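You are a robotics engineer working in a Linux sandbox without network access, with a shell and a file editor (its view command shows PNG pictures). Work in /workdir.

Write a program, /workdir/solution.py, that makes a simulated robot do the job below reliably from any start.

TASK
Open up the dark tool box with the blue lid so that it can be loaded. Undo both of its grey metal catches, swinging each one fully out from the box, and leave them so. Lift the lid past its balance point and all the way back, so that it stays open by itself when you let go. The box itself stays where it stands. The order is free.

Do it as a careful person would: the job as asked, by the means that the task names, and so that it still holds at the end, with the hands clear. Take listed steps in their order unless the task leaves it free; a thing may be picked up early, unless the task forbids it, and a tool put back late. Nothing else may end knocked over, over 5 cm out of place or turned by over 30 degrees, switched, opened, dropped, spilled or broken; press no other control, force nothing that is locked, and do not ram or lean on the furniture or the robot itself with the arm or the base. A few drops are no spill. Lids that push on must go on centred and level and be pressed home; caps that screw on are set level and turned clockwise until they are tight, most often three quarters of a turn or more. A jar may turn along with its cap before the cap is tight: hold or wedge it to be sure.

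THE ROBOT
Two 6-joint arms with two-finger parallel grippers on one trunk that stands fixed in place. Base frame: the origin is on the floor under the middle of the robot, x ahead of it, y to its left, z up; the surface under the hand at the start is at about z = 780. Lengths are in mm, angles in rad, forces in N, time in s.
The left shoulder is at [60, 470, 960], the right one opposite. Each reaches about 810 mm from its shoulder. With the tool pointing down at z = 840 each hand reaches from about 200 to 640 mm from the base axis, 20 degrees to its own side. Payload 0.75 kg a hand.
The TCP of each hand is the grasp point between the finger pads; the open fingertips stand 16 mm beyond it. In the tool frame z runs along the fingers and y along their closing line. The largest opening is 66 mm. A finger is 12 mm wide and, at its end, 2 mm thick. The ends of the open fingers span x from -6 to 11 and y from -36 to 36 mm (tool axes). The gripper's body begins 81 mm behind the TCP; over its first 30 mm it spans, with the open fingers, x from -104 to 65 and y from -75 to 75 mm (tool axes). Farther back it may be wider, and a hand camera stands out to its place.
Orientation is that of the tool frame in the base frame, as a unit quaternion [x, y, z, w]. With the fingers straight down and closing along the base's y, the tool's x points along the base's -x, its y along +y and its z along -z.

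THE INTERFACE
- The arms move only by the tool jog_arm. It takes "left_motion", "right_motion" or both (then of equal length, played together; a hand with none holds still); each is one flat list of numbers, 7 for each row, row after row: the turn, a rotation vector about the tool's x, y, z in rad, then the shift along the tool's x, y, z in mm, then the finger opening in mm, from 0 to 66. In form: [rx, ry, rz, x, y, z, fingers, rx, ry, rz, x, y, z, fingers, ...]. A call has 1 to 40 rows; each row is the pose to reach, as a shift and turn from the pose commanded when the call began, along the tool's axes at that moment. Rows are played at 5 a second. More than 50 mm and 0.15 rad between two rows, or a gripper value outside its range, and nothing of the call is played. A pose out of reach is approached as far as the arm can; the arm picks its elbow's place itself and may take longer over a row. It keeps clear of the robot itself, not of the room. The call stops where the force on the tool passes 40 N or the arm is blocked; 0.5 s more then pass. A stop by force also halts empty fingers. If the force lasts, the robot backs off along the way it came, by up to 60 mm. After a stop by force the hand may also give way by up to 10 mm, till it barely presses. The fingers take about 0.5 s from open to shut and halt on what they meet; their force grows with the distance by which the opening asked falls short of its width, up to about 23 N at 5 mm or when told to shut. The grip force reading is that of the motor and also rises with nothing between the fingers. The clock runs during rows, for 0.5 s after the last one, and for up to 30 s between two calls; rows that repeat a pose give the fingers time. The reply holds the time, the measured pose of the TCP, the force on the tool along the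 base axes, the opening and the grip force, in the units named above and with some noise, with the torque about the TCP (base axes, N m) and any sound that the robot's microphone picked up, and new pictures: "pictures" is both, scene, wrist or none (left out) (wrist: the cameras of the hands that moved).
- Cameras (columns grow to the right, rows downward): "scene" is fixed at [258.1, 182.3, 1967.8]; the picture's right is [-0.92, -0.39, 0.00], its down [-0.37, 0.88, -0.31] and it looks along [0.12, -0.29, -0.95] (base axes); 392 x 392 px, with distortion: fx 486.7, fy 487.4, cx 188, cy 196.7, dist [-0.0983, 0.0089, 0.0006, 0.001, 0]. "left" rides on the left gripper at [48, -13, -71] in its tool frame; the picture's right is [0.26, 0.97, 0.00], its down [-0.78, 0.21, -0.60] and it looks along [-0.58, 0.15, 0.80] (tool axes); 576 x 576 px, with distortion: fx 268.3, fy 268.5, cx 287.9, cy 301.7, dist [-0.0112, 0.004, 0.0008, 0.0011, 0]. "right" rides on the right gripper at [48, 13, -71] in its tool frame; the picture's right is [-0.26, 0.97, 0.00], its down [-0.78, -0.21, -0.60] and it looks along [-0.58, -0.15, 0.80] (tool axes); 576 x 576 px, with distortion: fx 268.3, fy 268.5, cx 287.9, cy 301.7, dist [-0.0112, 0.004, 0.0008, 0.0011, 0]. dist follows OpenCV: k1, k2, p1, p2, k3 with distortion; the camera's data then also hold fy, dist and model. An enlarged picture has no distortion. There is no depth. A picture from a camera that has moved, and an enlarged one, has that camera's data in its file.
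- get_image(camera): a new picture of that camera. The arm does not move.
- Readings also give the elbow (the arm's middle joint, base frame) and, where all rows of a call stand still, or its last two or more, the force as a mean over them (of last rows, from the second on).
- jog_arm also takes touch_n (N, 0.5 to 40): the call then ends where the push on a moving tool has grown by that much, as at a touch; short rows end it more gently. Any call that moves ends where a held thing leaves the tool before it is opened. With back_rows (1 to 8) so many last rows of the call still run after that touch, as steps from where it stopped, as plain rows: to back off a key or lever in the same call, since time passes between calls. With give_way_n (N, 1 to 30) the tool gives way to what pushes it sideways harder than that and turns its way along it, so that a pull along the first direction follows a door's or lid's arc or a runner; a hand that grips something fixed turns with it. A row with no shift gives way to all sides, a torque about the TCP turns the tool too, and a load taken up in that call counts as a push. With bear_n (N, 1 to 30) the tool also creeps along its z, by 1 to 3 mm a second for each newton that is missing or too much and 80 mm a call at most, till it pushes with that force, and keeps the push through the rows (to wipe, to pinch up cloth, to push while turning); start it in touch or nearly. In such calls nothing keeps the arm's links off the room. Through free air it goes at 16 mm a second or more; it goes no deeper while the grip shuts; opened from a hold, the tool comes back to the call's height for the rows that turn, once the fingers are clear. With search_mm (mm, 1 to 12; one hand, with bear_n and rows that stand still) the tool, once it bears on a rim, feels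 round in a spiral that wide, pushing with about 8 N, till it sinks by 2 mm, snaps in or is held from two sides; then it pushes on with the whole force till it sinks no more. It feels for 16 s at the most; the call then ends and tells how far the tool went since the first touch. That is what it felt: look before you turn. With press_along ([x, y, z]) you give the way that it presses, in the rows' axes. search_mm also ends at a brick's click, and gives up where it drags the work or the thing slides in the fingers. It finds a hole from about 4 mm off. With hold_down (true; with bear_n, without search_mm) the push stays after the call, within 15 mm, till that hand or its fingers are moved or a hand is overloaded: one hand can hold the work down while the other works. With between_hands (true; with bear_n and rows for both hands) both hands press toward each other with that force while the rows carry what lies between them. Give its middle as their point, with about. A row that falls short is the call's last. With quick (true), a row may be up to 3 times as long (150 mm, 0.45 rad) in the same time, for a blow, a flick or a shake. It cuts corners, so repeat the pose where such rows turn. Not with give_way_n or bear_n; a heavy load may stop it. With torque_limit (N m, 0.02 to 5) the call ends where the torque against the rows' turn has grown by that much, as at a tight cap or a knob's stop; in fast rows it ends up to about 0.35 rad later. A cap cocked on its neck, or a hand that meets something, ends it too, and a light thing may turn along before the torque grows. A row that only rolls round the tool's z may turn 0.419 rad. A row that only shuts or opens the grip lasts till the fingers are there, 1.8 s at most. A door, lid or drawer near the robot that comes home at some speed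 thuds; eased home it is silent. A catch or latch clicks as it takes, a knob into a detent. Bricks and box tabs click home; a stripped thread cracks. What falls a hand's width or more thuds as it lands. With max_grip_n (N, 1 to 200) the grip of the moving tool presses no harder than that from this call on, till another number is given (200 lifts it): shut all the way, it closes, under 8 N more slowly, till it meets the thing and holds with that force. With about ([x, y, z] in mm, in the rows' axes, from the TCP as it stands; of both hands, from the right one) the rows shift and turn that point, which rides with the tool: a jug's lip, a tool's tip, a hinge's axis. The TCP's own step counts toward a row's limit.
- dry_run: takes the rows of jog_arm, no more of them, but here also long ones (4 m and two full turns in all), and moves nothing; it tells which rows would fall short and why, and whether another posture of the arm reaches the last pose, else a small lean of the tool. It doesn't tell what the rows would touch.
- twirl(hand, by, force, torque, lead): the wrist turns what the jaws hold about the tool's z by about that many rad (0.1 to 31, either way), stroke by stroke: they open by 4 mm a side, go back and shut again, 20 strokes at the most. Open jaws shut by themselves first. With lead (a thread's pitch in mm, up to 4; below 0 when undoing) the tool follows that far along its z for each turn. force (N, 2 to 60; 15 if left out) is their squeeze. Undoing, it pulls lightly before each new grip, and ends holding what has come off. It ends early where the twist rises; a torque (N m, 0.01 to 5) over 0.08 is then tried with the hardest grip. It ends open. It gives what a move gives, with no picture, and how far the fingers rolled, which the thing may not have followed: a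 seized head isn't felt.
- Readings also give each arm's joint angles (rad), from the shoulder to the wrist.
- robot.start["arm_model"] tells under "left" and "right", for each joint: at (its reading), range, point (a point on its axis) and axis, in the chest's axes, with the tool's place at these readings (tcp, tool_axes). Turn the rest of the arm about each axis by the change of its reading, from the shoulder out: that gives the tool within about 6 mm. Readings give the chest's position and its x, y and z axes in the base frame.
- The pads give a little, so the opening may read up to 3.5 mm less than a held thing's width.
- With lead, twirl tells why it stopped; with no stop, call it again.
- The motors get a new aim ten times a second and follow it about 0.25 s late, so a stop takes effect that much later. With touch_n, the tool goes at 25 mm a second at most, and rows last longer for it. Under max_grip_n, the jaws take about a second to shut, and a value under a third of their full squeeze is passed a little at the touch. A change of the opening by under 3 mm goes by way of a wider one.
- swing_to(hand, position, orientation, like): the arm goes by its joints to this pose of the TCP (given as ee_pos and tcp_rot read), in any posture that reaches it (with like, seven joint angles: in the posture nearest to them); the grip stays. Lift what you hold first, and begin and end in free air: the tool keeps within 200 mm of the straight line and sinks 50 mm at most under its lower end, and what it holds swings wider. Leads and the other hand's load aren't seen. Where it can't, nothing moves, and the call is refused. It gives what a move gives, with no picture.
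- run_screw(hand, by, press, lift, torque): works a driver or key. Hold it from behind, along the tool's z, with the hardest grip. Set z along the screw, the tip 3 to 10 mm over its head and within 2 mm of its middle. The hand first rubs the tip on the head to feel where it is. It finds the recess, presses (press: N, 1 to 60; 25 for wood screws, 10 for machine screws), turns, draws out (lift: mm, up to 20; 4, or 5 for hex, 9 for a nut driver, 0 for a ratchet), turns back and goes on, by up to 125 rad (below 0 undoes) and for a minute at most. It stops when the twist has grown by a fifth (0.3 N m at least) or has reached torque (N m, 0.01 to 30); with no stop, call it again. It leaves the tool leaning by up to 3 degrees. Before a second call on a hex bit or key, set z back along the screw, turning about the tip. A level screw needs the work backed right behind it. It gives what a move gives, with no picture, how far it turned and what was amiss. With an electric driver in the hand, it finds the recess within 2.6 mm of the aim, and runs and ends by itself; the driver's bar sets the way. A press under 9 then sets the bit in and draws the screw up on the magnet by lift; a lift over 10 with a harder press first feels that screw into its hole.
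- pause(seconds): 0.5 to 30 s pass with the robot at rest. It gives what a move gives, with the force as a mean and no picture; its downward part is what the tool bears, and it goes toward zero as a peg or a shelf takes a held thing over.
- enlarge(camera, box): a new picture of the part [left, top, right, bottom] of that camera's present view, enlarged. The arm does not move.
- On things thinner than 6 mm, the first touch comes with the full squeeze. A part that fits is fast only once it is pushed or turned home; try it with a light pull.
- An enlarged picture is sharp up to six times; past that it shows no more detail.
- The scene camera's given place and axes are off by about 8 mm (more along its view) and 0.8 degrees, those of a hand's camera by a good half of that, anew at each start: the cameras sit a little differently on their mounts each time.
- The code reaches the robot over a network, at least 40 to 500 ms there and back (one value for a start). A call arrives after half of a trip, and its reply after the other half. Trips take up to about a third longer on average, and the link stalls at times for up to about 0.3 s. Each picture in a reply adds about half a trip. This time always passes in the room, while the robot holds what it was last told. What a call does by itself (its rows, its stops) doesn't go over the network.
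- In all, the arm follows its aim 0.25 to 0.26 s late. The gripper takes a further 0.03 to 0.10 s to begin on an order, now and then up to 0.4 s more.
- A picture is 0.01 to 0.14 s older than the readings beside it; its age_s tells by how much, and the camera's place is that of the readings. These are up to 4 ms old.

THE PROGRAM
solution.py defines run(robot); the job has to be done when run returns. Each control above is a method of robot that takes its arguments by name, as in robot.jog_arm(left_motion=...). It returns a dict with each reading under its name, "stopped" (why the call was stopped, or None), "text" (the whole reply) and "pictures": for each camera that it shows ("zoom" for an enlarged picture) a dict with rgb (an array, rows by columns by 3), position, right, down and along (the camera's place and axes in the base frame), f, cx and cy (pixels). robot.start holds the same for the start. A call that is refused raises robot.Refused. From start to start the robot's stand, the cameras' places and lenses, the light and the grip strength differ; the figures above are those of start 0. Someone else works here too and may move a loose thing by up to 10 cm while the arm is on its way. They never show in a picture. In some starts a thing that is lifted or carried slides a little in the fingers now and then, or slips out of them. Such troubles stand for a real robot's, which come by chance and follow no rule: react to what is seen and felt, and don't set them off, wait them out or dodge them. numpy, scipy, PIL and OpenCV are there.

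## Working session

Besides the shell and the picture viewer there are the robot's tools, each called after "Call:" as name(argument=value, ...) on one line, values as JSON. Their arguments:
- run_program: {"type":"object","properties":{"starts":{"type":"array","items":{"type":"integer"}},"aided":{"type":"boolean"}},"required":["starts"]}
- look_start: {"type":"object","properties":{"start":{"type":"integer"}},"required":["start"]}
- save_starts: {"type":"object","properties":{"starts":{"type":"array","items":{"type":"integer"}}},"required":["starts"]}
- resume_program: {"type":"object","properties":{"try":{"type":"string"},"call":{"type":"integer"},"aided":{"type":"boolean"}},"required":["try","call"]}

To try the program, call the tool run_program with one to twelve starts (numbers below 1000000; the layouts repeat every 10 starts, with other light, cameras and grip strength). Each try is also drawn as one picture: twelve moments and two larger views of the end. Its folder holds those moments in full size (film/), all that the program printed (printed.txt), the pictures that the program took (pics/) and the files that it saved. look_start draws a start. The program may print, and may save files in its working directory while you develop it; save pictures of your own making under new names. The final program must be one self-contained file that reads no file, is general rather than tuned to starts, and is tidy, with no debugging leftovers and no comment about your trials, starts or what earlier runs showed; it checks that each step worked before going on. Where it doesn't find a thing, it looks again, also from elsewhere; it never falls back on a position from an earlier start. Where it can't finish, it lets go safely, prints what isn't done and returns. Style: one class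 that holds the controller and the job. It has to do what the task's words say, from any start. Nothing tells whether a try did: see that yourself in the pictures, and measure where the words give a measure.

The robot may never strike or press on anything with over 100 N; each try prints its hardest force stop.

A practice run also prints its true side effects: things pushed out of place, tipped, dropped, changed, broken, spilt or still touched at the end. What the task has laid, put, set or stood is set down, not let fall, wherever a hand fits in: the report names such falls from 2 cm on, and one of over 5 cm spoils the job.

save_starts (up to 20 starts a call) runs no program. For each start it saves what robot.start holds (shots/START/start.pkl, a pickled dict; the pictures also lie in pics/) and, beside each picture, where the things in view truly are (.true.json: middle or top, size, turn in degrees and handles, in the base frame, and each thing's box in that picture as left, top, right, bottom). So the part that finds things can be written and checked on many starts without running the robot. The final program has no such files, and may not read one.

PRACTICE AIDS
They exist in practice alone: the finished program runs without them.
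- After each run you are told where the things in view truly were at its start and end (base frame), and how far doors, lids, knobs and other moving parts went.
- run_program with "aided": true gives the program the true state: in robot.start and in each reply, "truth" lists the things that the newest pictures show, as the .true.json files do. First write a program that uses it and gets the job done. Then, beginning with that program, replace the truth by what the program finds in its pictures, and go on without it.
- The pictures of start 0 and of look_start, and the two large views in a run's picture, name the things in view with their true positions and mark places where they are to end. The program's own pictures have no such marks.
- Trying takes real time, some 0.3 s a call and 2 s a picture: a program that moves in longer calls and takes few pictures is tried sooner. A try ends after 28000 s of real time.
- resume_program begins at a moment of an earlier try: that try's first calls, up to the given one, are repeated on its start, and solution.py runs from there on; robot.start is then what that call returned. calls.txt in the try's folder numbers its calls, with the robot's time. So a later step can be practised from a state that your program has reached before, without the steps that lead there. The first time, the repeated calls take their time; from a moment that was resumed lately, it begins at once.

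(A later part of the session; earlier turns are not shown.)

```bash
cd /workdir/dev && wc -l main.py && cat main.py
```

```text
765 main.py
"""Open the tool box: swing both catches out, then lay the lid all the way back.

Each hand undoes the catch on its side. The left fingertips then raise the lid by its lip, the right
hand reaches into the gap, takes hold of the lid's side wall and eases the lid onto its back stop.

Poses are given in the box's frame: origin on the bench under the box's middle, x from the catches
toward the hinge, y to the robot's left, z up. Lengths are in mm, pose angles in degrees.
"""
from types import SimpleNamespace

import cv2
import numpy as np
from scipy.spatial.transform import Rotation

BENCH_Z = 780.0
SIDE = {"left": 1, "right": -1}
WIDE_OPEN = 66.0
TRIES = 3

HINGE = np.array([106.0, 0.0, 124.0])
LID_DEPTH = 210.0
LID_WALL_Y = -197.5
WALL_GRIP = (2.0, 20.0)
LID_AJAR, LID_RAISED, LID_PAST_BALANCE, LID_STOP = 22.0, 58.0, 90.0, 105.0
PIVOT = np.array([-111.0, 0.0, 102.0])
CATCH_Y, CATCH_WIDTH, CATCH_LENGTH, CATCH_STOP = 112.0, 40.4, 50.0, 90.0

# Kinds of edge, as the weights of blueness and brightness that rise from its inside to its outside.
BLUE_INSIDE, BLUE_OUTSIDE, DARK_INSIDE, DARK_OUTSIDE = (-1, 0), (1, 0), (0, 1), (0, -1)


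class Unfinished(Exception):
    """A step did not work."""


def turn(vector):
    return Rotation.from_rotvec(vector).as_matrix()


def unit(vectors):
    return vectors / (np.linalg.norm(vectors, axis=-1, keepdims=True) + 1e-9)


def frame(position=(0, 0, 0), rotation=np.eye(3)):
    pose = np.eye(4)
    pose[:3, :3], pose[:3, 3] = rotation, position
    return pose


def tool(position, pitch, yaw=0.0, point=(0, 0, 0)):
    """Tool pose, pitched below the horizontal and closing level, that puts a point of the tool at the position."""
    rotation = Rotation.from_euler("ZY", [yaw, pitch + 90], degrees=True).as_matrix()
    return frame(position - rotation @ point, rotation)


def backed(pose, distance):
    return pose @ frame((0, 0, -distance))


def difference(a, b):
    """Shift and rotation vector that lead from pose a to pose b."""
    return np.r_[b[:3, 3] - a[:3, 3], Rotation.from_matrix(b[:3, :3] @ a[:3, :3].T).as_rotvec()]


def nudged(pose, step):
    return frame(pose[:3, 3] + step[:3], turn(step[3:]) @ pose[:3, :3])


def in_steps(poses, mm, rad):
    """The poses after the first, with enough steps put in between them."""
    path = []
    for a, b in zip(poses, poses[1:]):
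        step = difference(a, b)
        count = int(np.ceil(max(1, np.linalg.norm(step[:3]) / mm, np.linalg.norm(step[3:]) / rad)))
        path += [nudged(a, step * (i + 1) / count) for i in range(count)]
    return path


def sweep(start, end, step=4.0):
    return np.linspace(start, end, int(abs(end - start) / step) + 2)


def on_lid(angle, points):
    """Where points of the lid lie at that angle; they are given from the hinge with the lid shut."""
    return HINGE + np.asarray(points) @ turn([0, np.radians(angle), 0]).T


def on_catch(hand, angle, points):
    """Where points of a catch lie at that angle; they are given from its pivot with the catch shut."""
    return PIVOT + [0, SIDE[hand] * CATCH_Y, 0] + np.asarray(points) @ turn([0, -np.radians(angle), 0]).T


def project(picture, points):
    """Pixels of points given in the camera's axes."""
    depth = np.maximum(points[..., 2], 1.0)
    x, y = points[..., 0] / depth, points[..., 1] / depth
    k1, k2, p1, p2, k3 = picture.get("dist", np.zeros(5))
    r = np.minimum(x * x + y * y, 4.0)
    gain = 1 + r * (k1 + r * (k2 + r * k3))
    u = x * gain + 2 * p1 * x * y + p2 * (r + 2 * x * x)
    v = y * gain + p1 * (r + 2 * y * y) + 2 * p2 * x * y
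    return np.stack([picture["f"] * u + picture["cx"], picture.get("fy", picture["f"]) * v + picture["cy"]], -1)


def pixels(picture, camera, points):
    return project(picture, (points - camera[:3, 3]) @ camera[:3, :3])


def square_to(directions):
    return unit(directions)[..., ::-1] * [-1, 1]


def sample(image, uv):
    grid = uv.reshape(-1, uv.shape[-2], 2).astype(np.float32)
    values = cv2.remap(image, grid[..., 0], grid[..., 1], cv2.INTER_LINEAR, borderMode=cv2.BORDER_REPLICATE)
    return values.reshape(uv.shape[:-1] + image.shape[2:])


def channels(picture, blur):
    """Blueness and brightness."""
    image = cv2.GaussianBlur(picture["rgb"].astype(np.float32), (0, 0), blur)
    return np.dstack([image[..., 2] - 0.5 * (image[..., 0] + image[..., 1]), image.mean(2)])


def lid_colour(picture):
    """From 0 to 1, how surely each pixel has the lid's blue, whatever the camera's colour cast."""
    image = channels(picture, 1.0)
    blue = image[..., 0] / (image[..., 1] + 20)
    return np.clip((blue - np.median(blue[image[..., 1] > np.median(image[..., 1])]) - 0.08) / 0.12, 0, 1)


def find_edges(image, uv, across, kind, reach, contrast=4):
    """The strongest edge of the wanted kind across each expected point, and whether there is one."""
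    offsets = np.arange(-reach - 1, reach + 1.01, 0.125)
    line = uv[:, None] + offsets[None, :, None] * across[:, None]
    profile = sum(sample(image, line + shift * square_to(across)[:, None]) for shift in range(-2, 3)) / 5
    profile = (profile * kind[:, None]).sum(2)
    rise = profile[:, 16:] - profile[:, :-16]
    peak = rise.argmax(1)
    found = (rise.max(1) > contrast) & (peak > 0) & (peak < rise.shape[1] - 1)
    return uv + across * offsets[8:-8][peak][:, None], found


def robust_fit(misses, x, weight, prior_information, scale):
    """Refine x under a zero-mean prior, discounting outliers; also gives the information in the data."""
    for _ in range(3):
        miss = misses(x)
        slope = np.array([(misses(x + 1e-4 * axis) - miss) / 1e-4 for axis in np.eye(len(x))]).T
        trust = weight / (1 + (miss / scale) ** 2) ** 2
        information = slope.T @ (trust[:, None] * slope)
        x = x - np.linalg.solve(information + prior_information, slope.T @ (trust * miss) + prior_information @ x)
    return x, information


class ToolBoxOpener:
    def __init__(self, robot):
        self.robot = robot
        self.reading = robot.start
        self.arms = {hand: self.describe_arm(hand) for hand in SIDE}
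        # One Kalman filter holds the box's x, y, z and yaw and the offsets of each arm's joint readings.
        offsets = np.radians([1.0, 0.7, 0.7, 2.5, 1.5, 2.5])
        self.state = np.zeros(16)
        self.cov = np.diag(np.r_[np.zeros(4), offsets, offsets] ** 2)
        self.box_found = False
        # Angles as last seen; None once a part has been handled and not yet been seen again.
        self.catch = dict.fromkeys(SIDE, 0.0)
        self.lid = 0.0
        self.ways_back = []

    # ------------------------------------------------------------------ the job

    def run(self):
        try:
            self.get_ready()
            for attempt in range(TRIES + 1):
                self.undo_catch("right")
                self.undo_catch("left")
                if self.lid_is_back() or attempt == TRIES:
                    break
                self.open_lid()
        except (Unfinished, self.robot.Refused) as trouble:
            print(f"Stopped: {trouble}")
            self.let_go()
        undone = [f"the {hand} catch is not fully out" for hand in SIDE if not self.catch_is_out(hand)]
        if not self.lid_is_back():
            undone.append("the lid is not all the way back")
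        print("Not done: " + "; ".join(undone) if undone else "Both catches are out and the lid stands open.")

    def get_ready(self):
        for hand in SIDE:
            self.sync(hand)
        self.find_box()
        for hand in SIDE:
            self.calibrate_camera(hand)
        for hand, side in SIDE.items():
            self.inspect(hand, self.overview(hand))
            self.inspect(hand, tool((-190, side * 240, 200), 55, -side * 45))
            self.travel(hand, self.overview(hand))

    @staticmethod
    def overview(hand):
        """Where a hand waits, clear of the box and with all of it in sight."""
        return tool((-235, SIDE[hand] * 180, 260), 60, -SIDE[hand] * 20)

    def catch_is_out(self, hand):
        return self.catch[hand] is not None and self.catch[hand] >= CATCH_STOP - 2

    def lid_is_shut(self):
        return self.lid is not None and self.lid < 5

    def lid_is_back(self):
        return self.lid is not None and self.lid >= LID_STOP - 4

    def undo_catch(self, hand):
        side = SIDE[hand]
        for attempt in range(TRIES + 1):
            self.inspect(hand, tool((-220, side * CATCH_Y, 190), 55, -side * 10))
            self.catch[hand] = self.measure_catch(hand)
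            if self.catch_is_out(hand) or attempt == TRIES:
                break
            self.swing_catch(hand)
        self.travel(hand, self.overview(hand))
        if self.catch[hand] < CATCH_STOP / 2:
            raise Unfinished(f"the {hand} catch is still in the lid's way")

    def swing_catch(self, hand):
        """Pinch the catch's plate by its side edges and lead it round its pivot until it bears on its stop."""

        def hold(angle):
            return tool(on_catch(hand, angle, (-5.1, 0, 41)), 40 - angle / 4, point=(4, 0, 11))

        angle = self.catch[hand]
        self.inspect(hand, backed(hold(angle), 15))
        self.catch[hand] = None
        if self.place(hand, hold(angle)) and abs(self.grip(hand, 0, max_grip_n=12) - CATCH_WIDTH) < 5:
            self.move(hand, *map(hold, sweep(angle, CATCH_STOP + 8, 6)[1:]), step=6, touching=True)
        self.grip(hand, WIDE_OPEN)
        self.box_may_have_moved(3)
        self.travel(hand, backed(self.hand_pose(hand), 25))

    def open_lid(self):
        self.inspect("left", tool((-190, 50, 170), 45, -20))
        angle, self.lid = self.lid, None
        try:
            if angle < LID_AJAR - 5:
                angle = self.raise_by_lip()
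            self.lay_back(self.take_hold(angle))
        except Unfinished as trouble:
            print(f"The lid is not open yet: {trouble}")
            self.lower_lid()
        for hand in SIDE:
            self.withdraw(hand)
        self.box_may_have_moved(4)
        self.travel("left", tool((-60, 380, 260), 50, -60))  # Only from the side is every angle plain to see.
        self.lid = self.measure_lid("left")
        self.inspect("right", self.overview("right"))
        self.lid = self.measure_lid("left")
        self.travel("left", self.overview("left"))

    @staticmethod
    def under_lip(angle, gap=0.0):
        """The upper corner of the left fingertips against the lid's front, just under its lip."""
        return tool(on_lid(angle, (-LID_DEPTH, 15, -2)) - [0, 0, gap], 10, -18, point=(-1, 0, 16))

    @staticmethod
    def under_rim(angle, gap=0.0):
        """The right fingers astride the lid's side wall, the back of the inner one under the front rim."""
        pitch = np.interp(angle, [0, LID_AJAR, LID_RAISED, LID_STOP], [25, 8, -10, 6])
        return tool(on_lid(angle, (-LID_DEPTH, LID_WALL_Y, 0)) - [0, 0, gap], pitch, point=(-11.7, 0, -14))

    def raise_by_lip(self):
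        """Set the lid ajar on the left fingertips; gives its angle."""
        self.grip("left", 0)
        below = self.under_lip(0, gap=8)
        if not self.place("left", backed(below, 14), step=20):
            raise Unfinished("the left fingertips do not get to the lip")
        self.lead("left", below, step=4)
        self.lead("left", *map(self.under_lip, sweep(0, LID_AJAR, 2)), load=0.46)
        angle = self.measure_lid("right")
        if abs(angle - LID_AJAR) > 5:
            raise Unfinished("the lid did not come up with the fingertips")
        return angle

    def take_hold(self, angle):
        """Raise the lid on the right hand until the fingers can pinch its side wall; gives its angle."""
        ready, raised = self.under_rim(angle, gap=18), max(angle, LID_RAISED)
        self.arms["right"].grip = 46
        self.travel("right", backed(ready, 70))
        self.lead("right", ready, step=10)
        self.lead("right", *map(self.under_rim, sweep(angle, raised)), load=0.3 if angle < LID_RAISED else 0)
        if not WALL_GRIP[0] < self.grip("right", 0, max_grip_n=10) < WALL_GRIP[1]:
            raise Unfinished("the lid's wall is not between the fingers")
        return raised

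    def lay_back(self, angle):
        """Lead the pinched lid over its balance point and onto its back stop."""
        pads = np.array([4, 0, 12])
        spot = turn([0, -np.radians(angle), 0]) @ (self.hand_pose("right")[:3] @ np.r_[pads, 1] - HINGE)

        def hold(angle):
            return tool(on_lid(angle, spot), np.interp(angle, [LID_RAISED, LID_STOP], [-10, 6]), point=pads)

        way = [a for a in sweep(angle, LID_STOP - 0.5, 2) if self.inverse("right", hold(a), self.joints("right"))[1] < 1]
        if max(way, default=0) < LID_PAST_BALANCE:
            raise Unfinished("the right hand cannot reach past the lid's balance point")
        self.lead("right", *map(hold, way))
        if self.reading["right_grip_width"] < WALL_GRIP[0]:
            raise Unfinished("the lid slipped out of the fingers")
        self.ways_back = []
        self.grip("right", 40)

    def lead(self, hand, *poses, step=8.0, load=0.0):
        """Move a hand that is at the lid, and keep its way back."""
        start, options = self.hand_pose(hand), dict(step=step, load=load, touching=True)
        arrived = self.move(hand, *poses, **options)
        passed = poses[:np.argmin([self.distance(hand, pose) for pose in poses])]
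        self.ways_back.append((hand, self.arms[hand].grip, [*passed[::-1], start], options))
        if not arrived:
            raise Unfinished(f"the {hand} arm is held up")

    def lower_lid(self):
        """Let the lid down by going back the way the hands came, unless it is shut already."""
        ways_back, self.ways_back = self.ways_back, []
        if ways_back and self.measure_lid("left") > 5:
            for hand, opening, poses, options in reversed(ways_back):
                self.grip(hand, opening)
                self.move(hand, *poses, **options)

    def withdraw(self, hand):
        """Draw a hand that is at the box straight back, then open it and take it to where it waits."""
        pose = self.hand_pose(hand)
        if pose[0, 3] > -170:
            self.travel(hand, backed(pose, 70))
        self.grip(hand, WIDE_OPEN)
        self.travel(hand, self.overview(hand))

    def let_go(self):
        """Put down what the hands bear, open them and take them away from the box."""
        for hand in SIDE if self.box_found else ():
            try:
                self.lower_lid()
                self.grip(hand, max(self.arms[hand].grip, 55))
                self.withdraw(hand)
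            except (Unfinished, self.robot.Refused) as trouble:
                print(f"The {hand} hand could not draw back: {trouble}")

    # ------------------------------------------------------------------ the arms

    def describe_arm(self, hand):
        start, side = self.robot.start, SIDE[hand]
        model = start["arm_model"][hand]
        used = [i for i, axis in enumerate(model["axis"]) if np.linalg.norm(axis) > 0.5]
< truncated lines 355-518 >
... #DEV
        if score < 0.45:
            return False
        self.box_found, self.state[:4] = True, (box_x, box_y, BENCH_Z, yaw)
        self.cov[:4], self.cov[:, :4] = 0, 0
        self.cov[:4, :4] = np.diag([20, 20, 3, 0.03]) ** 2
        return True

    def inspect(self, hand, view):
        """Look at the box from a view until it is seen where it is expected."""
        for _ in range(2 * TRIES):
            self.travel(hand, view)
            expected = self.hand_pose(hand)
            if not self.look(hand):
                self.search_again(hand)
            elif self.distance(hand, expected) > 6:
                self.box_may_have_moved(4)
            else:
                return
        raise Unfinished(f"the {hand} camera does not find the box")

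    def search_again(self, hand):
        """Look for the box from farther off, failing that from above."""
        self.box_may_have_moved(25)
        self.travel(hand, self.overview(hand))
        if not self.look(hand) and self.lid_is_shut():
            self.find_box()
            for each in SIDE:
                self.travel(each, self.overview(each))
                self.look(each)

    # ------------------------------------------------------------------ the hands' cameras

    def finger_outline(self, hand, side):
        """Corners of a finger's outline as its hand's camera sees it, in the tool's axes."""
        half = self.reading[hand + "_grip_width"] / 2
        outer, near, far = np.array([(8.68, half + 2.2, 16), (8.68, half, 16), (-1.07, half, 16)])
        return np.array([outer + (5.77, 11.73, -28), outer, near, far, far + (-14.32, 3.92, -40)]) * [1, side, 1]

    def behind_fingers(self, hand, picture, uv, margin):
        hidden = np.zeros(uv.shape[:-1], bool)
        for side in (1, -1):
            corners = pixels(picture, self.arms[hand].mount, self.finger_outline(hand, side))
            hidden |= np.all([(uv - corners[i]) @ square_to(corners[i + 1] - corners[i]) * side < margin
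                              for i in (0, 2, 3)], axis=0)
        return hidden

    def calibrate_camera(self, hand):
        """Find where the camera sits on its hand, if need be with other parts of the room behind the fingers."""
        side, fits = SIDE[hand], [self.fit_mount(hand, self.robot.start["pictures"][hand])]
        for pitch, yaw in ((65, 0), (75, 20), (45, 10)):
            if fits[-1].agreement > 0.92:
                break
            self.travel(hand, tool((-220, side * 280, 380), pitch, side * yaw))
            fits.append(self.fit_mount(hand, self.picture(hand)))
        best = max(fits, key=lambda fit: fit.agreement)
        if best.agreement < 0.6:
            raise Unfinished(f"the {hand} camera does not make out its own fingers")
        self.arms[hand].mount = best.mount

    def fit_mount(self, hand, picture):
        """The camera's pose on the hand that lays the fingers' outlines on the picture."""
        arm, points, ahead = self.arms[hand], [], []
        for side in (1, -1):
            corners = self.finger_outline(hand, side)
            for i, low, high, count in ((0, 0, 0.93, 14), (2, 0.2, 0.8, 8), (3, 0.05, 1, 14)):
                edge = corners[i + 1] - corners[i]
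                points += [corners[i] + share * edge for share in np.linspace(low, high, count)]
                ahead += [0.1 * side * unit(edge)] * count
        points, image = np.array(points), channels(picture, 0.8)

        def seen(x, shift=0):
            return pixels(picture, nudged(arm.mount, x), points + shift)

        across = square_to(seen(np.zeros(6), ahead) - seen(np.zeros(6)))
        shifts = np.mgrid[-20:21, -20:21, -20:21].reshape(3, -1).T
        shifts = shifts[np.linalg.norm(shifts, axis=1) < 23]
        light, scores = np.log(image[..., 1] + 8), []
        for part in np.array_split(shifts, 4):
            uv = seen(np.zeros(6), -part[:, None])
            rise = sample(light, uv + 2.5 * across) - sample(light, uv - 2.5 * across)
            scores += list(np.clip(rise, -0.5, 0.5).mean(1))
        x = np.r_[shifts[np.argmax(scores)], np.zeros(3)]
        information = np.diag(1 / np.repeat([6, 0.008], 3) ** 2)

        def misses(y):
            return ((seen(y) - spots) * across).sum(1)

        for reach in (5, 4, 3, 3):
            across = square_to(seen(x, ahead) - seen(x))
            spots, found = find_edges(image, seen(x), across, np.tile(DARK_INSIDE, (len(points), 1)), reach, 10)
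            x, _ = robust_fit(misses, x, 4.0 * found, information, reach / 3)
        agreement = np.mean(found & (np.abs(misses(x)) < 1))
        self.note("mount", hand, x[:3], np.degrees(x[3:]), round(agreement, 2))  #DEV
        return SimpleNamespace(mount=nudged(arm.mount, x), agreement=agreement)

    def box_outlines(self, eye):
        """Points on the box's outlines as seen from the eye: place, direction, outward normal, kind, weight."""
        rows = []

        def add(a, b, count, outward, kind, weight, depth=0.0, radius=0.0, of_catch=False):
            # The outline of the line from a to b, drawn out by the depth along x and rounded by the radius.
            along, depths = unit(np.subtract(b, a)), np.linspace(*np.broadcast_to(depth, 2), count)
            for core, half in zip(np.linspace(a, b, count), depths):
                point = core
                for _ in range(3):
                    normal = unit(np.cross(along, point - eye))
                    normal *= np.sign(normal @ outward)
                    point = core + radius * normal + [half * np.sign(normal[0]), 0, 0]
                crossing = eye + (point - eye) * (-117.6 - eye[0]) / (point[0] - eye[0])
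                by_catch = min(abs(abs(y) - CATCH_Y) for y in (crossing[1], point[1])) < 25 and 90 < crossing[2] < 152
                if of_catch or not by_catch:
                    rows.append(np.r_[point, along, normal, kind, weight])

        up, down, shut = (0, 0, 1), (0, 0, -1), self.lid_is_shut()
        add((-97.9, -80, 0), (-97.9, 80, 0), 18, down, DARK_INSIDE, 0.5)
        if shut:
            add((-104, -180, 123.4), (-104, 180, 123.4), 60, down, BLUE_INSIDE, 1)
            add((0, -175, 161.1), (0, 175, 161.1), 36, up, BLUE_INSIDE, 0.5, 85.5, 17.7)
        for hand, side in SIDE.items():
            out, side_rim = (0, side, 0), ((-85, side * 200, 123.4), (85, side * 200, 123.4), 12)
            add((-97.9, side * 168, 0), (-97.9, side * 176, 0), 2, down, DARK_INSIDE, 0.5)
            add((0, side * 181.6, 8), (0, side * 187, 115), 12, out, DARK_INSIDE, 0.7, (85.7, 91), 12.6)
            if shut:
                add((0, side * 187.4, 128), (0, side * 185.2, 158), 5, out, BLUE_INSIDE, 0.7, (91.4, 90.7), 12.6)
            elif side * eye[1] < 190:
                add(*side_rim, out, DARK_INSIDE, 0.7)
            if self.lid_is_back():
                for a, b, count, outward in (((-210, 40), (-210, 90), 8, up), ((-210, 135), (-210, 185), 8, up),
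                                             ((-190, 200), (-20, 200), 16, out), ((-2, 5), (-2, 185), 12, down)):
                    add(*on_lid(LID_STOP, [(x, side * y, 0) for x, y in (a, b)]), count, outward, BLUE_INSIDE, 1)
            if side * eye[1] > 230:
                add((-78, side * 193.8, 0), (78, side * 193.8, 0), 12, down, DARK_INSIDE, 0.5)
                if shut:
                    add(*side_rim, down, BLUE_INSIDE, 1)
            if shut and self.catch[hand] is not None and self.catch[hand] < 4:
                x, y, plate = -116.1, side * CATCH_Y, (0.5, 1.0, True)
                add((x, y - 17, 149.7), (x, y + 17, 149.7), 14, up, BLUE_OUTSIDE, 1.5, *plate)
                add((x, y - 17, 98.9), (x, y + 17, 98.9), 10, down, DARK_OUTSIDE, 0.7, *plate)
                for edge in (1, -1):
                    flank = y + edge * 19.2
                    add((x, flank, 147.7), (x, flank, 136.7), 8, (0, edge, 0), BLUE_OUTSIDE, 1.5, *plate)
                    if edge * (flank - eye[1]) > 15:
                        add((x, flank, 101), (x, flank, 118), 6, (0, edge, 0), DARK_OUTSIDE, 0.5, *plate)
        return np.split(np.array(rows), [3, 6, 9, 11], axis=1)

    def edges_in_view(self, hand, picture, pose):
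        camera = pose @ self.arms[hand].mount
        points, along, normal, kind, weight = self.box_outlines(camera[:3, 3])
        uv = pixels(picture, camera, points)
        across = square_to(pixels(picture, camera, points + 0.2 * along) - uv)
        across *= np.sign(((pixels(picture, camera, points + 0.2 * normal) - uv) * across).sum(1))[:, None]
        inside = (uv > 8).all(1) & (uv < np.array(picture["rgb"].shape[1::-1]) - 8).all(1)
        seen = inside & ((points - camera[:3, 3]) @ camera[:3, 2] > 30) & ~self.behind_fingers(hand, picture, uv, 5)
        return SimpleNamespace(points=points[seen], uv=uv[seen], across=across[seen], kind=kind[seen],
                               weight=weight[seen, 0], lengthwise=np.abs(along[seen, 1]) > 0.5)

    def search_pose(self, hand, picture, pose, prior):
        """Coarse-to-fine random search for the correction of the pose that lays the outlines on the picture."""
        mount, rng = self.arms[hand].mount, np.random.default_rng(0)
        mean, spread, information = np.zeros(6), 1.5 * prior, np.linalg.inv(prior)
        for size in (24, 18, 14, 10, 8, 6, 5, 4, 3, 2):
            if size > 3 + 1.5 * np.sqrt(np.trace(prior[:3, :3])):
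                continue
            image, edges = channels(picture, size / 2.5), self.edges_in_view(hand, picture, nudged(pose, mean))
            if len(edges.uv) < 25:
                break
            guesses = rng.multivariate_normal(mean, spread, 1200)
            rotations = turn(guesses[:, 3:]) @ pose[:3, :3]
            eyes = pose[:3, 3] + guesses[:, :3] + rotations @ mount[:3, 3]
            uv = project(picture, (edges.points - eyes[:, None]) @ (rotations @ mount[:3, :3]))
            rise = sample(image, uv + size * edges.across) - sample(image, uv - size * edges.across)
            support = np.clip((rise * edges.kind).sum(2) / 15, -1, 1) * ~self.behind_fingers(hand, picture, uv, size)
            costs = 0.3 * ((guesses @ information) * guesses).sum(1) - support @ edges.weight
            best = guesses[np.argsort(costs)[:60]]
            mean, spread = best.mean(0), 1.3 * np.cov(best.T)
        return mean

    def look(self, hand):
        """Fit the box's outlines to this hand's picture; a good fit refines the box's place and the joint offsets."""
        arm, picture, pose = self.arms[hand], self.picture(hand), self.hand_pose(hand)
        _, jacobian = self.forward(hand, self.joints(hand) + self.state[arm.slot])
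        to_box, slope = self.box_pose()[:3, :3].T, np.zeros((6, 16))
        slope[:3, :3], slope[:, 3] = -to_box, [pose[1, 3], -pose[0, 3], 0, 0, 0, -1]
        slope[:, arm.slot] = np.vstack([to_box @ jacobian[:3], to_box @ jacobian[3:]])
        prior = slope @ self.cov @ slope.T + np.diag(np.repeat([0.4, 0.003], 3) ** 2)
        information, image = np.linalg.inv(prior), channels(picture, 0.8)

        def misses(y):
            return ((pixels(picture, nudged(pose, y) @ arm.mount, edges.points) - spots) * edges.across).sum(1)

        x = self.search_pose(hand, picture, pose, 2 * prior)
        for reach in (6, 4, 3, 3):
            edges = self.edges_in_view(hand, picture, nudged(pose, x))
            if len(edges.uv) < 25:
                return False
            spots, found = find_edges(image, edges.uv, edges.across, edges.kind, reach)
            x, gained = robust_fit(misses, x, 0.4 * edges.weight ** 2 * found, information, reach / 3)
        matched = found & (np.abs(misses(x)) < 1.5)
        agreement = [edges.weight[group] @ matched[group] / (edges.weight[group].sum() + 1)
                     for group in (edges.lengthwise, ~edges.lengthwise)]
        self.note("look", hand, x[:3], np.degrees(x[3:]), len(found), (100 * np.array(agreement)).astype(int), round(float(x @ information @ x), 1))  #DEV
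        self.keep_view(hand, picture, nudged(pose, x))  #DEV
        if min(agreement) < 0.45:
            return False
        gain = self.cov @ slope.T @ information
        self.state += gain @ x
        self.cov -= gain @ (prior - np.linalg.inv(information + gained)) @ gain.T
        return True

    def measure_catch(self, hand):
        """The angle at which the outline of the catch's plate best fits its hand's picture."""
        picture, camera = self.picture(hand), self.hand_pose(hand) @ self.arms[hand].mount
        rim = [(-7, y, CATCH_LENGTH, 0, 0, 1) for y in np.linspace(-17, 17, 12)]
        rim += [(-7, edge * CATCH_WIDTH / 2, z, 0, edge, 0) for z in np.linspace(24, 46, 8) for edge in (1, -1)]
        points, outward = np.hsplit(np.array(rim), 2)
        image, angles, scores = channels(picture, 1.0), np.arange(-8, 104), []
        for angle in angles:
            uv = pixels(picture, camera, on_catch(hand, angle, points))
            out = unit(pixels(picture, camera, on_catch(hand, angle, points + outward)) - uv)
            # The contrast has to last well beyond the edge, which the rib across the plate does not.
            rise = np.array([sample(image, uv + far * out) for far in (2, 6, 10, 14)]) - sample(image, uv - 2 * out)
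            scores.append(np.tanh(np.maximum(rise @ BLUE_OUTSIDE, rise @ DARK_OUTSIDE).min(0) / 30).mean())
        scores = np.convolve(scores, np.hanning(7) / 3, "same")
        self.note("catch", hand, angles[scores.argmax()], round(scores.max(), 2))  #DEV
        return float(np.clip(angles[scores.argmax()], 0, CATCH_STOP))

    def measure_lid(self, hand):
        """The angle at which the lid's silhouette best covers the blue in this hand's picture."""
        picture, camera = self.picture(hand), self.hand_pose(hand) @ self.arms[hand].mount
        votes = 2 * lid_colour(picture) - 1
        grid = np.dstack(np.meshgrid(*map(np.arange, votes.shape[::-1])))
        votes[self.behind_fingers(hand, picture, grid, 4)] = 0
        corners = ((104, 192, 0), (96, 200, 0), (103, 190, 40), (98, 190, 50), (86, 184, 55))
        shell = np.array([(end * x - HINGE[0], share * y, z)
                          for x, y, z in corners for end in (1, -1) for share in np.linspace(-1, 1, 21)])
        angles, scores = np.arange(LID_STOP + 6), []
        for angle in angles:
            points = (on_lid(angle, shell) - camera[:3, 3]) @ camera[:3, :3]
            points = points[points[:, 2] > 0.4 * np.linalg.norm(points, axis=1)]
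            mask = np.zeros(votes.shape, np.uint8)
            if len(points) > 2:
                cv2.fillConvexPoly(mask, cv2.convexHull(project(picture, points).round().astype(np.int32)), 1)
            scores.append(votes[mask > 0].sum())
        self.note("lid", hand, angles[np.argmax(scores)], int(max(scores)), int(votes.clip(0).sum()))  #DEV
        return float(angles[np.argmax(scores)])


def run(robot):
    ToolBoxOpener(robot).run()
```

```bash
cd /workdir/dev && cat build.sh && cat devx.py && cat inj2.py && cat st.py && ls /workdir /workdir/*
```

```text
#!/bin/bash
# build.sh dev [extra.py] | final
cd /workdir/dev
if [ "$1" = final ]; then grep -v '#DEV$' main.py > ../solution.py; else cat main.py devx.py $2 > ../solution.py; fi

import pickle, time
np.set_printoptions(precision=1, suppress=True, linewidth=200)
class Spy:
    def __init__(s, robot):
        s.r = robot; s.start = robot.start; s.Refused = robot.Refused; s.log = [('start', {}, robot.start)]; s.truth = {}
        s.grab(robot.start)
    def grab(s, rep):
        for o in rep.get('truth', []):
            if 'tool box ' in o['name']: s.truth[o['name']] = o
    def __getattr__(s, name):
        def call(**kw):
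            rep = getattr(s.r, name)(**kw); s.log.append((name, kw, rep)); s.grab(rep); return rep
        return call
class Dev(ToolBoxOpener):
    verbose = True
    def __init__(s, robot):
        s.views = []; s.snaps = []; s.moves = []; s.notes = []
        super().__init__(Spy(robot))
    def note(s, *a):
        s.notes.append((len(s.robot.log)-1, a))
        if s.verbose: print(len(s.robot.log)-1, *a)
    def keep_view(s, hand, picture, pose):
        s.views.append((len(s.robot.log)-1, hand, pose, s.arms[hand].mount, s.edges_in_view(hand, picture, pose).__dict__))
    def move(s, hand, *poses, **kw):
        q0 = s.joints(hand); trim = s.arms[hand].trim.copy()
        ok = super().move(hand, *poses, **kw)
        d = difference(poses[-1], s.hand_pose(hand))
        st = s.state.copy(); s.state[:] = 0; qc = s.inverse(hand, s.arms[hand].command, s.joints(hand))[0]; s.state[:] = st
        s.moves.append(dict(n=len(s.robot.log)-1, hand=hand, q0=q0, q=s.joints(hand), aim=s.last_aim, qc=qc, heading=s.arms[hand].heading.copy(), trim=trim, free=not kw.get('touching', False), load=kw.get('load', 0), ok=ok, d=d, pose=s.hand_pose(hand), box=s.state[:4].copy()))
        s.note('move', hand, poses[-1][:3, 3], 'err', d[:3], np.degrees(d[3:]), 'F', s.reading[hand+'_ft_force'], 'w', s.reading[hand+'_grip_width'], s.reading['stopped'] or '', s.extra())
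        return ok
    def extra(s):
        return ' | '.join(l for l in s.reading['text'].split('\n') if l and not l.startswith(('time_s', 'left_', 'right_', 'chest', 'left joints', 'right joints')))[:200]
    def tr(s, cam='scene'):
        s.picture(cam); t = s.robot.truth
        if t: s.note('TRUTH', [t[k]['now'] for k in sorted(t)], t['tool box lid']['pivot'], np.round(t['tool box lid']['axis'], 3)[0], 'est', s.box_pose()[:3] @ np.r_[HINGE, 1])
    def picture(s, cam):
        p = super().picture(cam); t = s.robot.truth
        if t: s.note('TRUTH', [t[k]['now'] for k in sorted(t)], t['tool box lid']['pivot'], np.round(t['tool box lid']['axis'], 3)[0], 'est', s.box_pose()[:3] @ np.r_[HINGE, 1], round(-s.state[3], 3))
        s.snaps.append((len(s.robot.log)-1, cam, s.hand_pose(cam) if cam != 'scene' else None, s.arms[cam].mount if cam != 'scene' else None, s.reading.get(cam+'_grip_width')))
        return p
    def save(s):
        pickle.dump(dict(log=s.robot.log, views=s.views, snaps=s.snaps, moves=s.moves, notes=s.notes), open('log.pkl', 'wb'))

def run(robot):
    d = Dev(robot); d.verbose = False
    try: d.run()
    finally: d.save()
KEYS = {1967: 0, 1966: 1, 2046: 2, 1975: 3, 1922: 4, 2030: 5, 1943: 6, 1991: 7, 1992: 8, 2047: 9, 2246: 10, 1955: 11, 2234: 13, 2037: 15, 1976: 16, 1944: 17, 1977: 18, 1979: 19}
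class Inj(Dev):
    def __init__(s, robot):
        super().__init__(robot); s.k = KEYS.get(int(robot.start['pictures']['scene']['position'][2])); s.round = 0
    def open_lid(s):
        s.round += 1; print('offset', s.off(), end=' '); super().open_lid()
    def off(s):
        return {0: [(-7, 0), (-5, 0), (-3, 0)], 1: [(-7, 0), (-5, 0), (-3, 0)], 2: [(-7, 0), (-5, 0), (-3, 0)], 4: [(4, 0)] * 3, 5: [(0, 6), (0, 4), (0, 0)], 6: [(2, 0)] * 3}[s.k][s.round - 1]
    def under_lip(s, angle, gap=0.0):
        p = ToolBoxOpener.under_lip(angle, gap)
        p[[0, 2], 3] += s.off()
        return p
def run(robot):
    d = Inj(robot); d.verbose = False
    try: d.run()
    finally: d.save()
import sys, pickle, glob, re, numpy as np
np.set_printoptions(precision=1, suppress=True, linewidth=200)
for f in sorted(glob.glob(f'/workdir/runs/{sys.argv[1]}*/log.pkl'), key=lambda f: int(f.split('start')[1].split('/')[0])):
    L = pickle.load(open(f, 'rb')); N = [a for n, a in L['notes']]
    looks = [min(a[5]) for a in N if a[0] == 'look']
    F = max((np.linalg.norm(r[h + '_ft_force']), i, h) for i, (name, kw, r) in enumerate(L['log']) for h in ('left', 'right') if h + '_ft_force' in r)
    heard = [(i, re.findall('heard: .*', r['text'])) for i, (_, _, r) in enumerate(L['log']) if 'heard' in r.get('text', '')]
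    stops = [(i, r['stopped']) for i, (_, _, r) in enumerate(L['log']) if r.get('stopped')]
    lip = [m for m in L['moves'] if m['load'] == 0.46]
    lay = [a[9] for a in N if a[0] == 'move' and a[1] == 'right' and a[2][0] > 140]
    print(f.split('/')[-2], 'looks', len(looks), sorted(map(int, looks))[:3], 'mount', [float(a[-1]) for a in N if a[0] == 'mount'], 'catch', [int(a[2]) for a in N if a[0] == 'catch'], 'lid', [int(a[2]) for a in N if a[0] == 'lid'],
          'w', [a[3] for a in N if a[0] == 'grip' and a[2] == 0], lay, 'F', round(F[0]), F[1:], 'worst', round(max(np.linalg.norm(m['d'][:3]) for m in L['moves']), 1), heard, stops)
/workdir/m.png
/workdir/m2.png
/workdir/m_left.png
/workdir/m_right.png
/workdir/m_scene.png
/workdir/solution.py

/workdir:
dev
m.png
m2.png
m_left.png
m_right.png
m_scene.png
pics
runs
shots
solution.py
start0

/workdir/dev:
a1.py
a2.py
a3.py
a4.py
b1.py
b2.py
base.py
boxfit.pkl
build.sh
catches.pkl
core.py
crop.py
devx.py
e1.py
e2.py
e3.py
e4.py
e5.py
e6.py
e6h.py
e7.py
e8.py
f1.py
f2.py
fingers.pkl
g1.py
g2.py
g3.py
g4.py
g5.py
g6.py
g7.py
inj.py
inj2.py
kin.py
main.py
main_v1.py
mock.py
mont.py
notes.py
plot.py
rp.py
s1.py
show.py
st.py
trk.py
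v1.py
vis.py

/workdir/pics:

/workdir/runs:
002_start0
003_start0
004_start0
004_start1
004_start2
004_start3
005_start1
005_start3
006_start1
007_start1
008_start1
009_start1
010_start0
010_start2
011_start0
011_start1
011_start2
012_start0
012_start1
012_start2
013_start10
013_start3
013_start4
013_start5
013_start6
013_start7
013_start8
013_start9
014_start10
014_start3
014_start4
014_start5
014_start6
014_start7
014_start8
014_start9
015_start0
015_start1
015_start2
015_start4
015_start5
015_start6

/workdir/shots:
0
1
10
11
12
13
14
15
16
17
18
19
2
3
4
5
6
7
8
9

/workdir/start0:
pics
```

```bash
cd /workdir/dev && sed -n 348,525p main.py
```

```text
    def describe_arm(self, hand):
        start, side = self.robot.start, SIDE[hand]
        model = start["arm_model"][hand]
        used = [i for i, axis in enumerate(model["axis"]) if np.linalg.norm(axis) > 0.5]
        chest = frame(start["chest position"], np.transpose(start["chest axes"]))
        limits = np.array(model["range"])[used] + [0.05, -0.05]
        limits[4, 0] = 0.2  # The wrist stays bent, clear of its singularity.
        lens = [[side * 0.256, 0.9667, 0], [-0.7758, side * 0.2054, -0.5967], [-0.5768, side * 0.1527, 0.8025]]
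        return SimpleNamespace(
            used=used, limits=limits, at=np.array(model["at"])[used],
            axes=unit(np.array(model["axis"])[used] @ chest[:3, :3].T),
            points=np.array(model["point"])[used] @ chest[:3, :3].T + chest[:3, 3],
            tcp=chest @ frame(model["tcp"], Rotation.from_matrix(np.transpose(model["tool_axes"])).as_matrix()),
            mount=frame((48, -side * 12.8, -71.1), Rotation.from_matrix(np.transpose(lens)).as_matrix()),
            slot=slice(4, 10) if hand == "left" else slice(10, 16),
            command=self.read_pose(hand), grip=WIDE_OPEN, heading=np.ones(6), trim=np.zeros((2, 6)))

    def read_pose(self, hand):
        return frame(self.reading[hand + "_ee_pos"], Rotation.from_quat(self.reading[hand + "_tcp_rot"]).as_matrix())

    def joints(self, hand):
        return np.array(self.reading[hand + "_joint angles"])[self.arms[hand].used]

    def box_pose(self):
        return frame(self.state[:3], turn([0, 0, self.state[3]]))

    def hand_pose(self, hand):
        """Where the tool truly is, in the box's frame."""
        pose, _ = self.forward(hand, self.joints(hand) + self.state[self.arms[hand].slot])
        return np.linalg.inv(self.box_pose()) @ pose

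    def forward(self, hand, joints):
        """Tool pose and Jacobian in the base frame."""
        arm, link, axes, points = self.arms[hand], np.eye(4), [], []
        for axis, point, rotation in zip(arm.axes, arm.points, turn(arm.axes * (joints - arm.at)[:, None])):
            axes.append(link[:3, :3] @ axis)
            points.append(link[:3, :3] @ point + link[:3, 3])
            link = link @ frame(point - rotation @ point, rotation)
        pose = link @ arm.tcp
        return pose, np.vstack([np.cross(axes, pose[:3, 3] - points).T, np.transpose(axes)])

    def inverse(self, hand, pose, joints):
        """The joint readings, near those given, that bring the tool to a pose, and by how much they miss it."""
        arm, scale = self.arms[hand], np.array([1, 1, 1, 200, 200, 200])
        for _ in range(40):
            reached, jacobian = self.forward(hand, joints + self.state[arm.slot])
            miss, jacobian = difference(reached, self.box_pose() @ pose) * scale, jacobian * scale[:, None]
            if np.linalg.norm(miss) < 0.02:
                break
            step = np.linalg.solve(jacobian.T @ jacobian + 25 * np.eye(6), jacobian.T @ miss)
            joints = np.clip(joints + step * min(1, 0.3 / np.abs(step).max()), *arm.limits.T)
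        return joints, np.linalg.norm(miss)

    def lag(self, hand, joints, load):
        """How far the joints come to rest from their command, by weight, a load (in lids) and friction."""
        arm = self.arms[hand]
        pose, jacobian = self.forward(hand, joints)
        tool_lever = -jacobian[2] / 1000
        lever = tool_lever + np.cross(jacobian[3:].T, 0.133 * pose[:3, 2])[:, 2]
        sag = lever * [0, 1.85, 0.83, 0, 0, 0] + load * tool_lever * [0, 3.5, 0, 0, 0, 0]
        friction = np.abs(lever) * [0, 1.06, 0.83, 0, 0, 0] + [0.17, 0.51, 0.19, 0.25, 0.25, 0.25]
        return np.radians(sag - arm.heading * friction) + arm.trim[0] + arm.heading * arm.trim[1]

    def sync(self, hand):
        """Make the present pose the commanded one, from which the rows count."""
        self.arms[hand].command = self.read_pose(hand)
        self.reading = self.robot.swing_to(
            hand=hand, position=list(self.reading[hand + "_ee_pos"]),
            orientation=list(self.reading[hand + "_tcp_rot"]), like=list(self.reading[hand + "_joint angles"]))

    def play(self, hand, commands, **options):
        arm = self.arms[hand]
        commands = in_steps([arm.command] + commands, 48, 0.145)
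        for first in range(0, len(commands), 40):
            part, rows = commands[first:first + 40], []
            for command in part:
                step = np.linalg.inv(arm.command) @ command
                rows += [*Rotation.from_matrix(step[:3, :3]).as_rotvec(), *step[:3, 3], arm.grip]
            self.reading = self.robot.jog_arm(**{hand + "_motion": [float(value) for value in rows]}, **options)
            if self.reading["stopped"]:
                arm.command = self.read_pose(hand)
                return False
            if "out of reach" in self.reading["text"]:
                self.sync(hand)
                return False
            arm.command = part[-1]
        return True

    def move(self, hand, *poses, step=25.0, touching=False, load=0.0):
        """Lead the tool through the poses, by so many mm a row; tells whether it got to the last one."""
        arm, path = self.arms[hand], [self.joints(hand)]
        for pose in in_steps([self.hand_pose(hand), *poses], step, step / 250):
            joints, miss = self.inverse(hand, pose, path[-1])
            path += list(np.linspace(path[-1], joints, int(np.abs(joints - path[-1]).max() / 0.2) + 2)[1:])
        if miss > 5:
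            raise Unfinished(f"the {hand} hand cannot reach far enough")
        commands, turning_point = [], path[0].copy()
        for joints in path[1:]:
            moved = np.abs(joints - turning_point) > 0.002
            arm.heading[moved], turning_point[moved] = np.sign(joints - turning_point)[moved], joints[moved]
            commands.append(self.forward(hand, joints - self.lag(hand, joints, load))[0])
        played = self.play(hand, commands + commands[-1:])
        self.last_aim = path[-1]  #DEV
        if played and not touching:
            short = np.clip(self.joints(hand) - path[-1], -0.02, 0.02)
            arm.trim += np.array([0.45 * short, 0.2 * short * arm.heading])
        self.cov[arm.slot, arm.slot] += np.eye(6) * min(1.0, np.abs(path[-1] - path[0]).max()) * 0.0026 ** 2
        return played and self.distance(hand, poses[-1]) < 20

    def distance(self, hand, pose):
        return np.linalg.norm(self.hand_pose(hand)[:3, 3] - pose[:3, 3])

    def travel(self, hand, pose):
        if not (self.move(hand, pose) or self.move(hand, pose, step=12)):
            raise Unfinished(f"the {hand} arm is held up")

    def place(self, hand, pose, step=5.0):
        """Move to a pose in free air and correct until the tool is closely there."""
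        for _ in range(4):
            if not self.move(hand, pose, step=step):
                return False
            if self.distance(hand, pose) < 2:
                break
        return self.distance(hand, pose) < 5

    def grip(self, hand, opening, **options):
        arm = self.arms[hand]
        arm.grip = opening
        self.play(hand, [arm.command] * 3, **options)
        self.note("grip", hand, opening, self.reading[hand + "_grip_width"], self.reading[hand + "_grip_force"])  #DEV
        return self.reading[hand + "_grip_width"]

    # ------------------------------------------------------------------ finding the box

    def picture(self, camera):
        return self.robot.get_image(camera=camera)["pictures"][camera]

    def box_may_have_moved(self, mm):
        self.cov[:4, :4] += np.diag([mm, mm, 0, mm / 300]) ** 2

    def find_box(self):
        """Find the shut box with the scene camera, failing that with each hand's camera from high up."""
        if self.match_lid(self.picture("scene")):
            return
        for hand, side in SIDE.items():
            for y, pitch in ((130, 80), (400, 70)):
                self.travel(hand, np.linalg.inv(self.box_pose()) @ tool((300, side * y, BENCH_Z + 420), pitch))
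                if self.match_lid(self.picture(hand)) or self.match_lid(self.picture("scene")):
                    return
        raise Unfinished("no box with a blue lid is in sight")

    def match_lid(self, picture):
        """Match the lid's blue rectangle in a top view made from the picture."""
        x, y = np.meshgrid(np.arange(100, 1000, 4.0), np.arange(-650, 650, 4.0))
        camera = frame(picture["position"], np.transpose([picture["right"], picture["down"], picture["along"]]))
        uv = pixels(picture, camera, np.dstack([x, y, np.full_like(x, BENCH_Z + 165)])).astype(np.float32)
        blue = cv2.remap(lid_colour(picture), uv[..., 0], uv[..., 1], cv2.INTER_LINEAR)
        u, v = np.meshgrid(np.arange(-280, 281, 4.0), np.arange(-280, 281, 4.0))
        matches = []
        for yaw in np.radians(np.arange(-45, 46, 1.5)):
            cos, sin = np.cos(yaw), np.sin(yaw)
            outside = np.maximum(np.abs(u * cos + v * sin) - 104, np.abs(v * cos - u * sin) - 200)
            pattern = np.where(outside < 0, 1.0, -1.0 * (outside < 40)) / (outside < 0).sum()
            scores = cv2.filter2D(blue, -1, pattern.astype(np.float32), borderType=cv2.BORDER_CONSTANT)
            best = scores.argmax()
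            matches.append((scores.flat[best], x.flat[best], y.flat[best], yaw))
        score, box_x, box_y, yaw = max(matches)
        self.note("scene", round(float(score), 2), box_x, box_y, round(np.degrees(yaw), 1))  #DEV
        if score < 0.45:
            return False
        self.box_found, self.state[:4] = True, (box_x, box_y, BENCH_Z, yaw)
        self.cov[:4], self.cov[:, :4] = 0, 0
        self.cov[:4, :4] = np.diag([20, 20, 3, 0.03]) ** 2
        return True

    def inspect(self, hand, view):
        """Look at the box from a view until it is seen where it is expected."""
```

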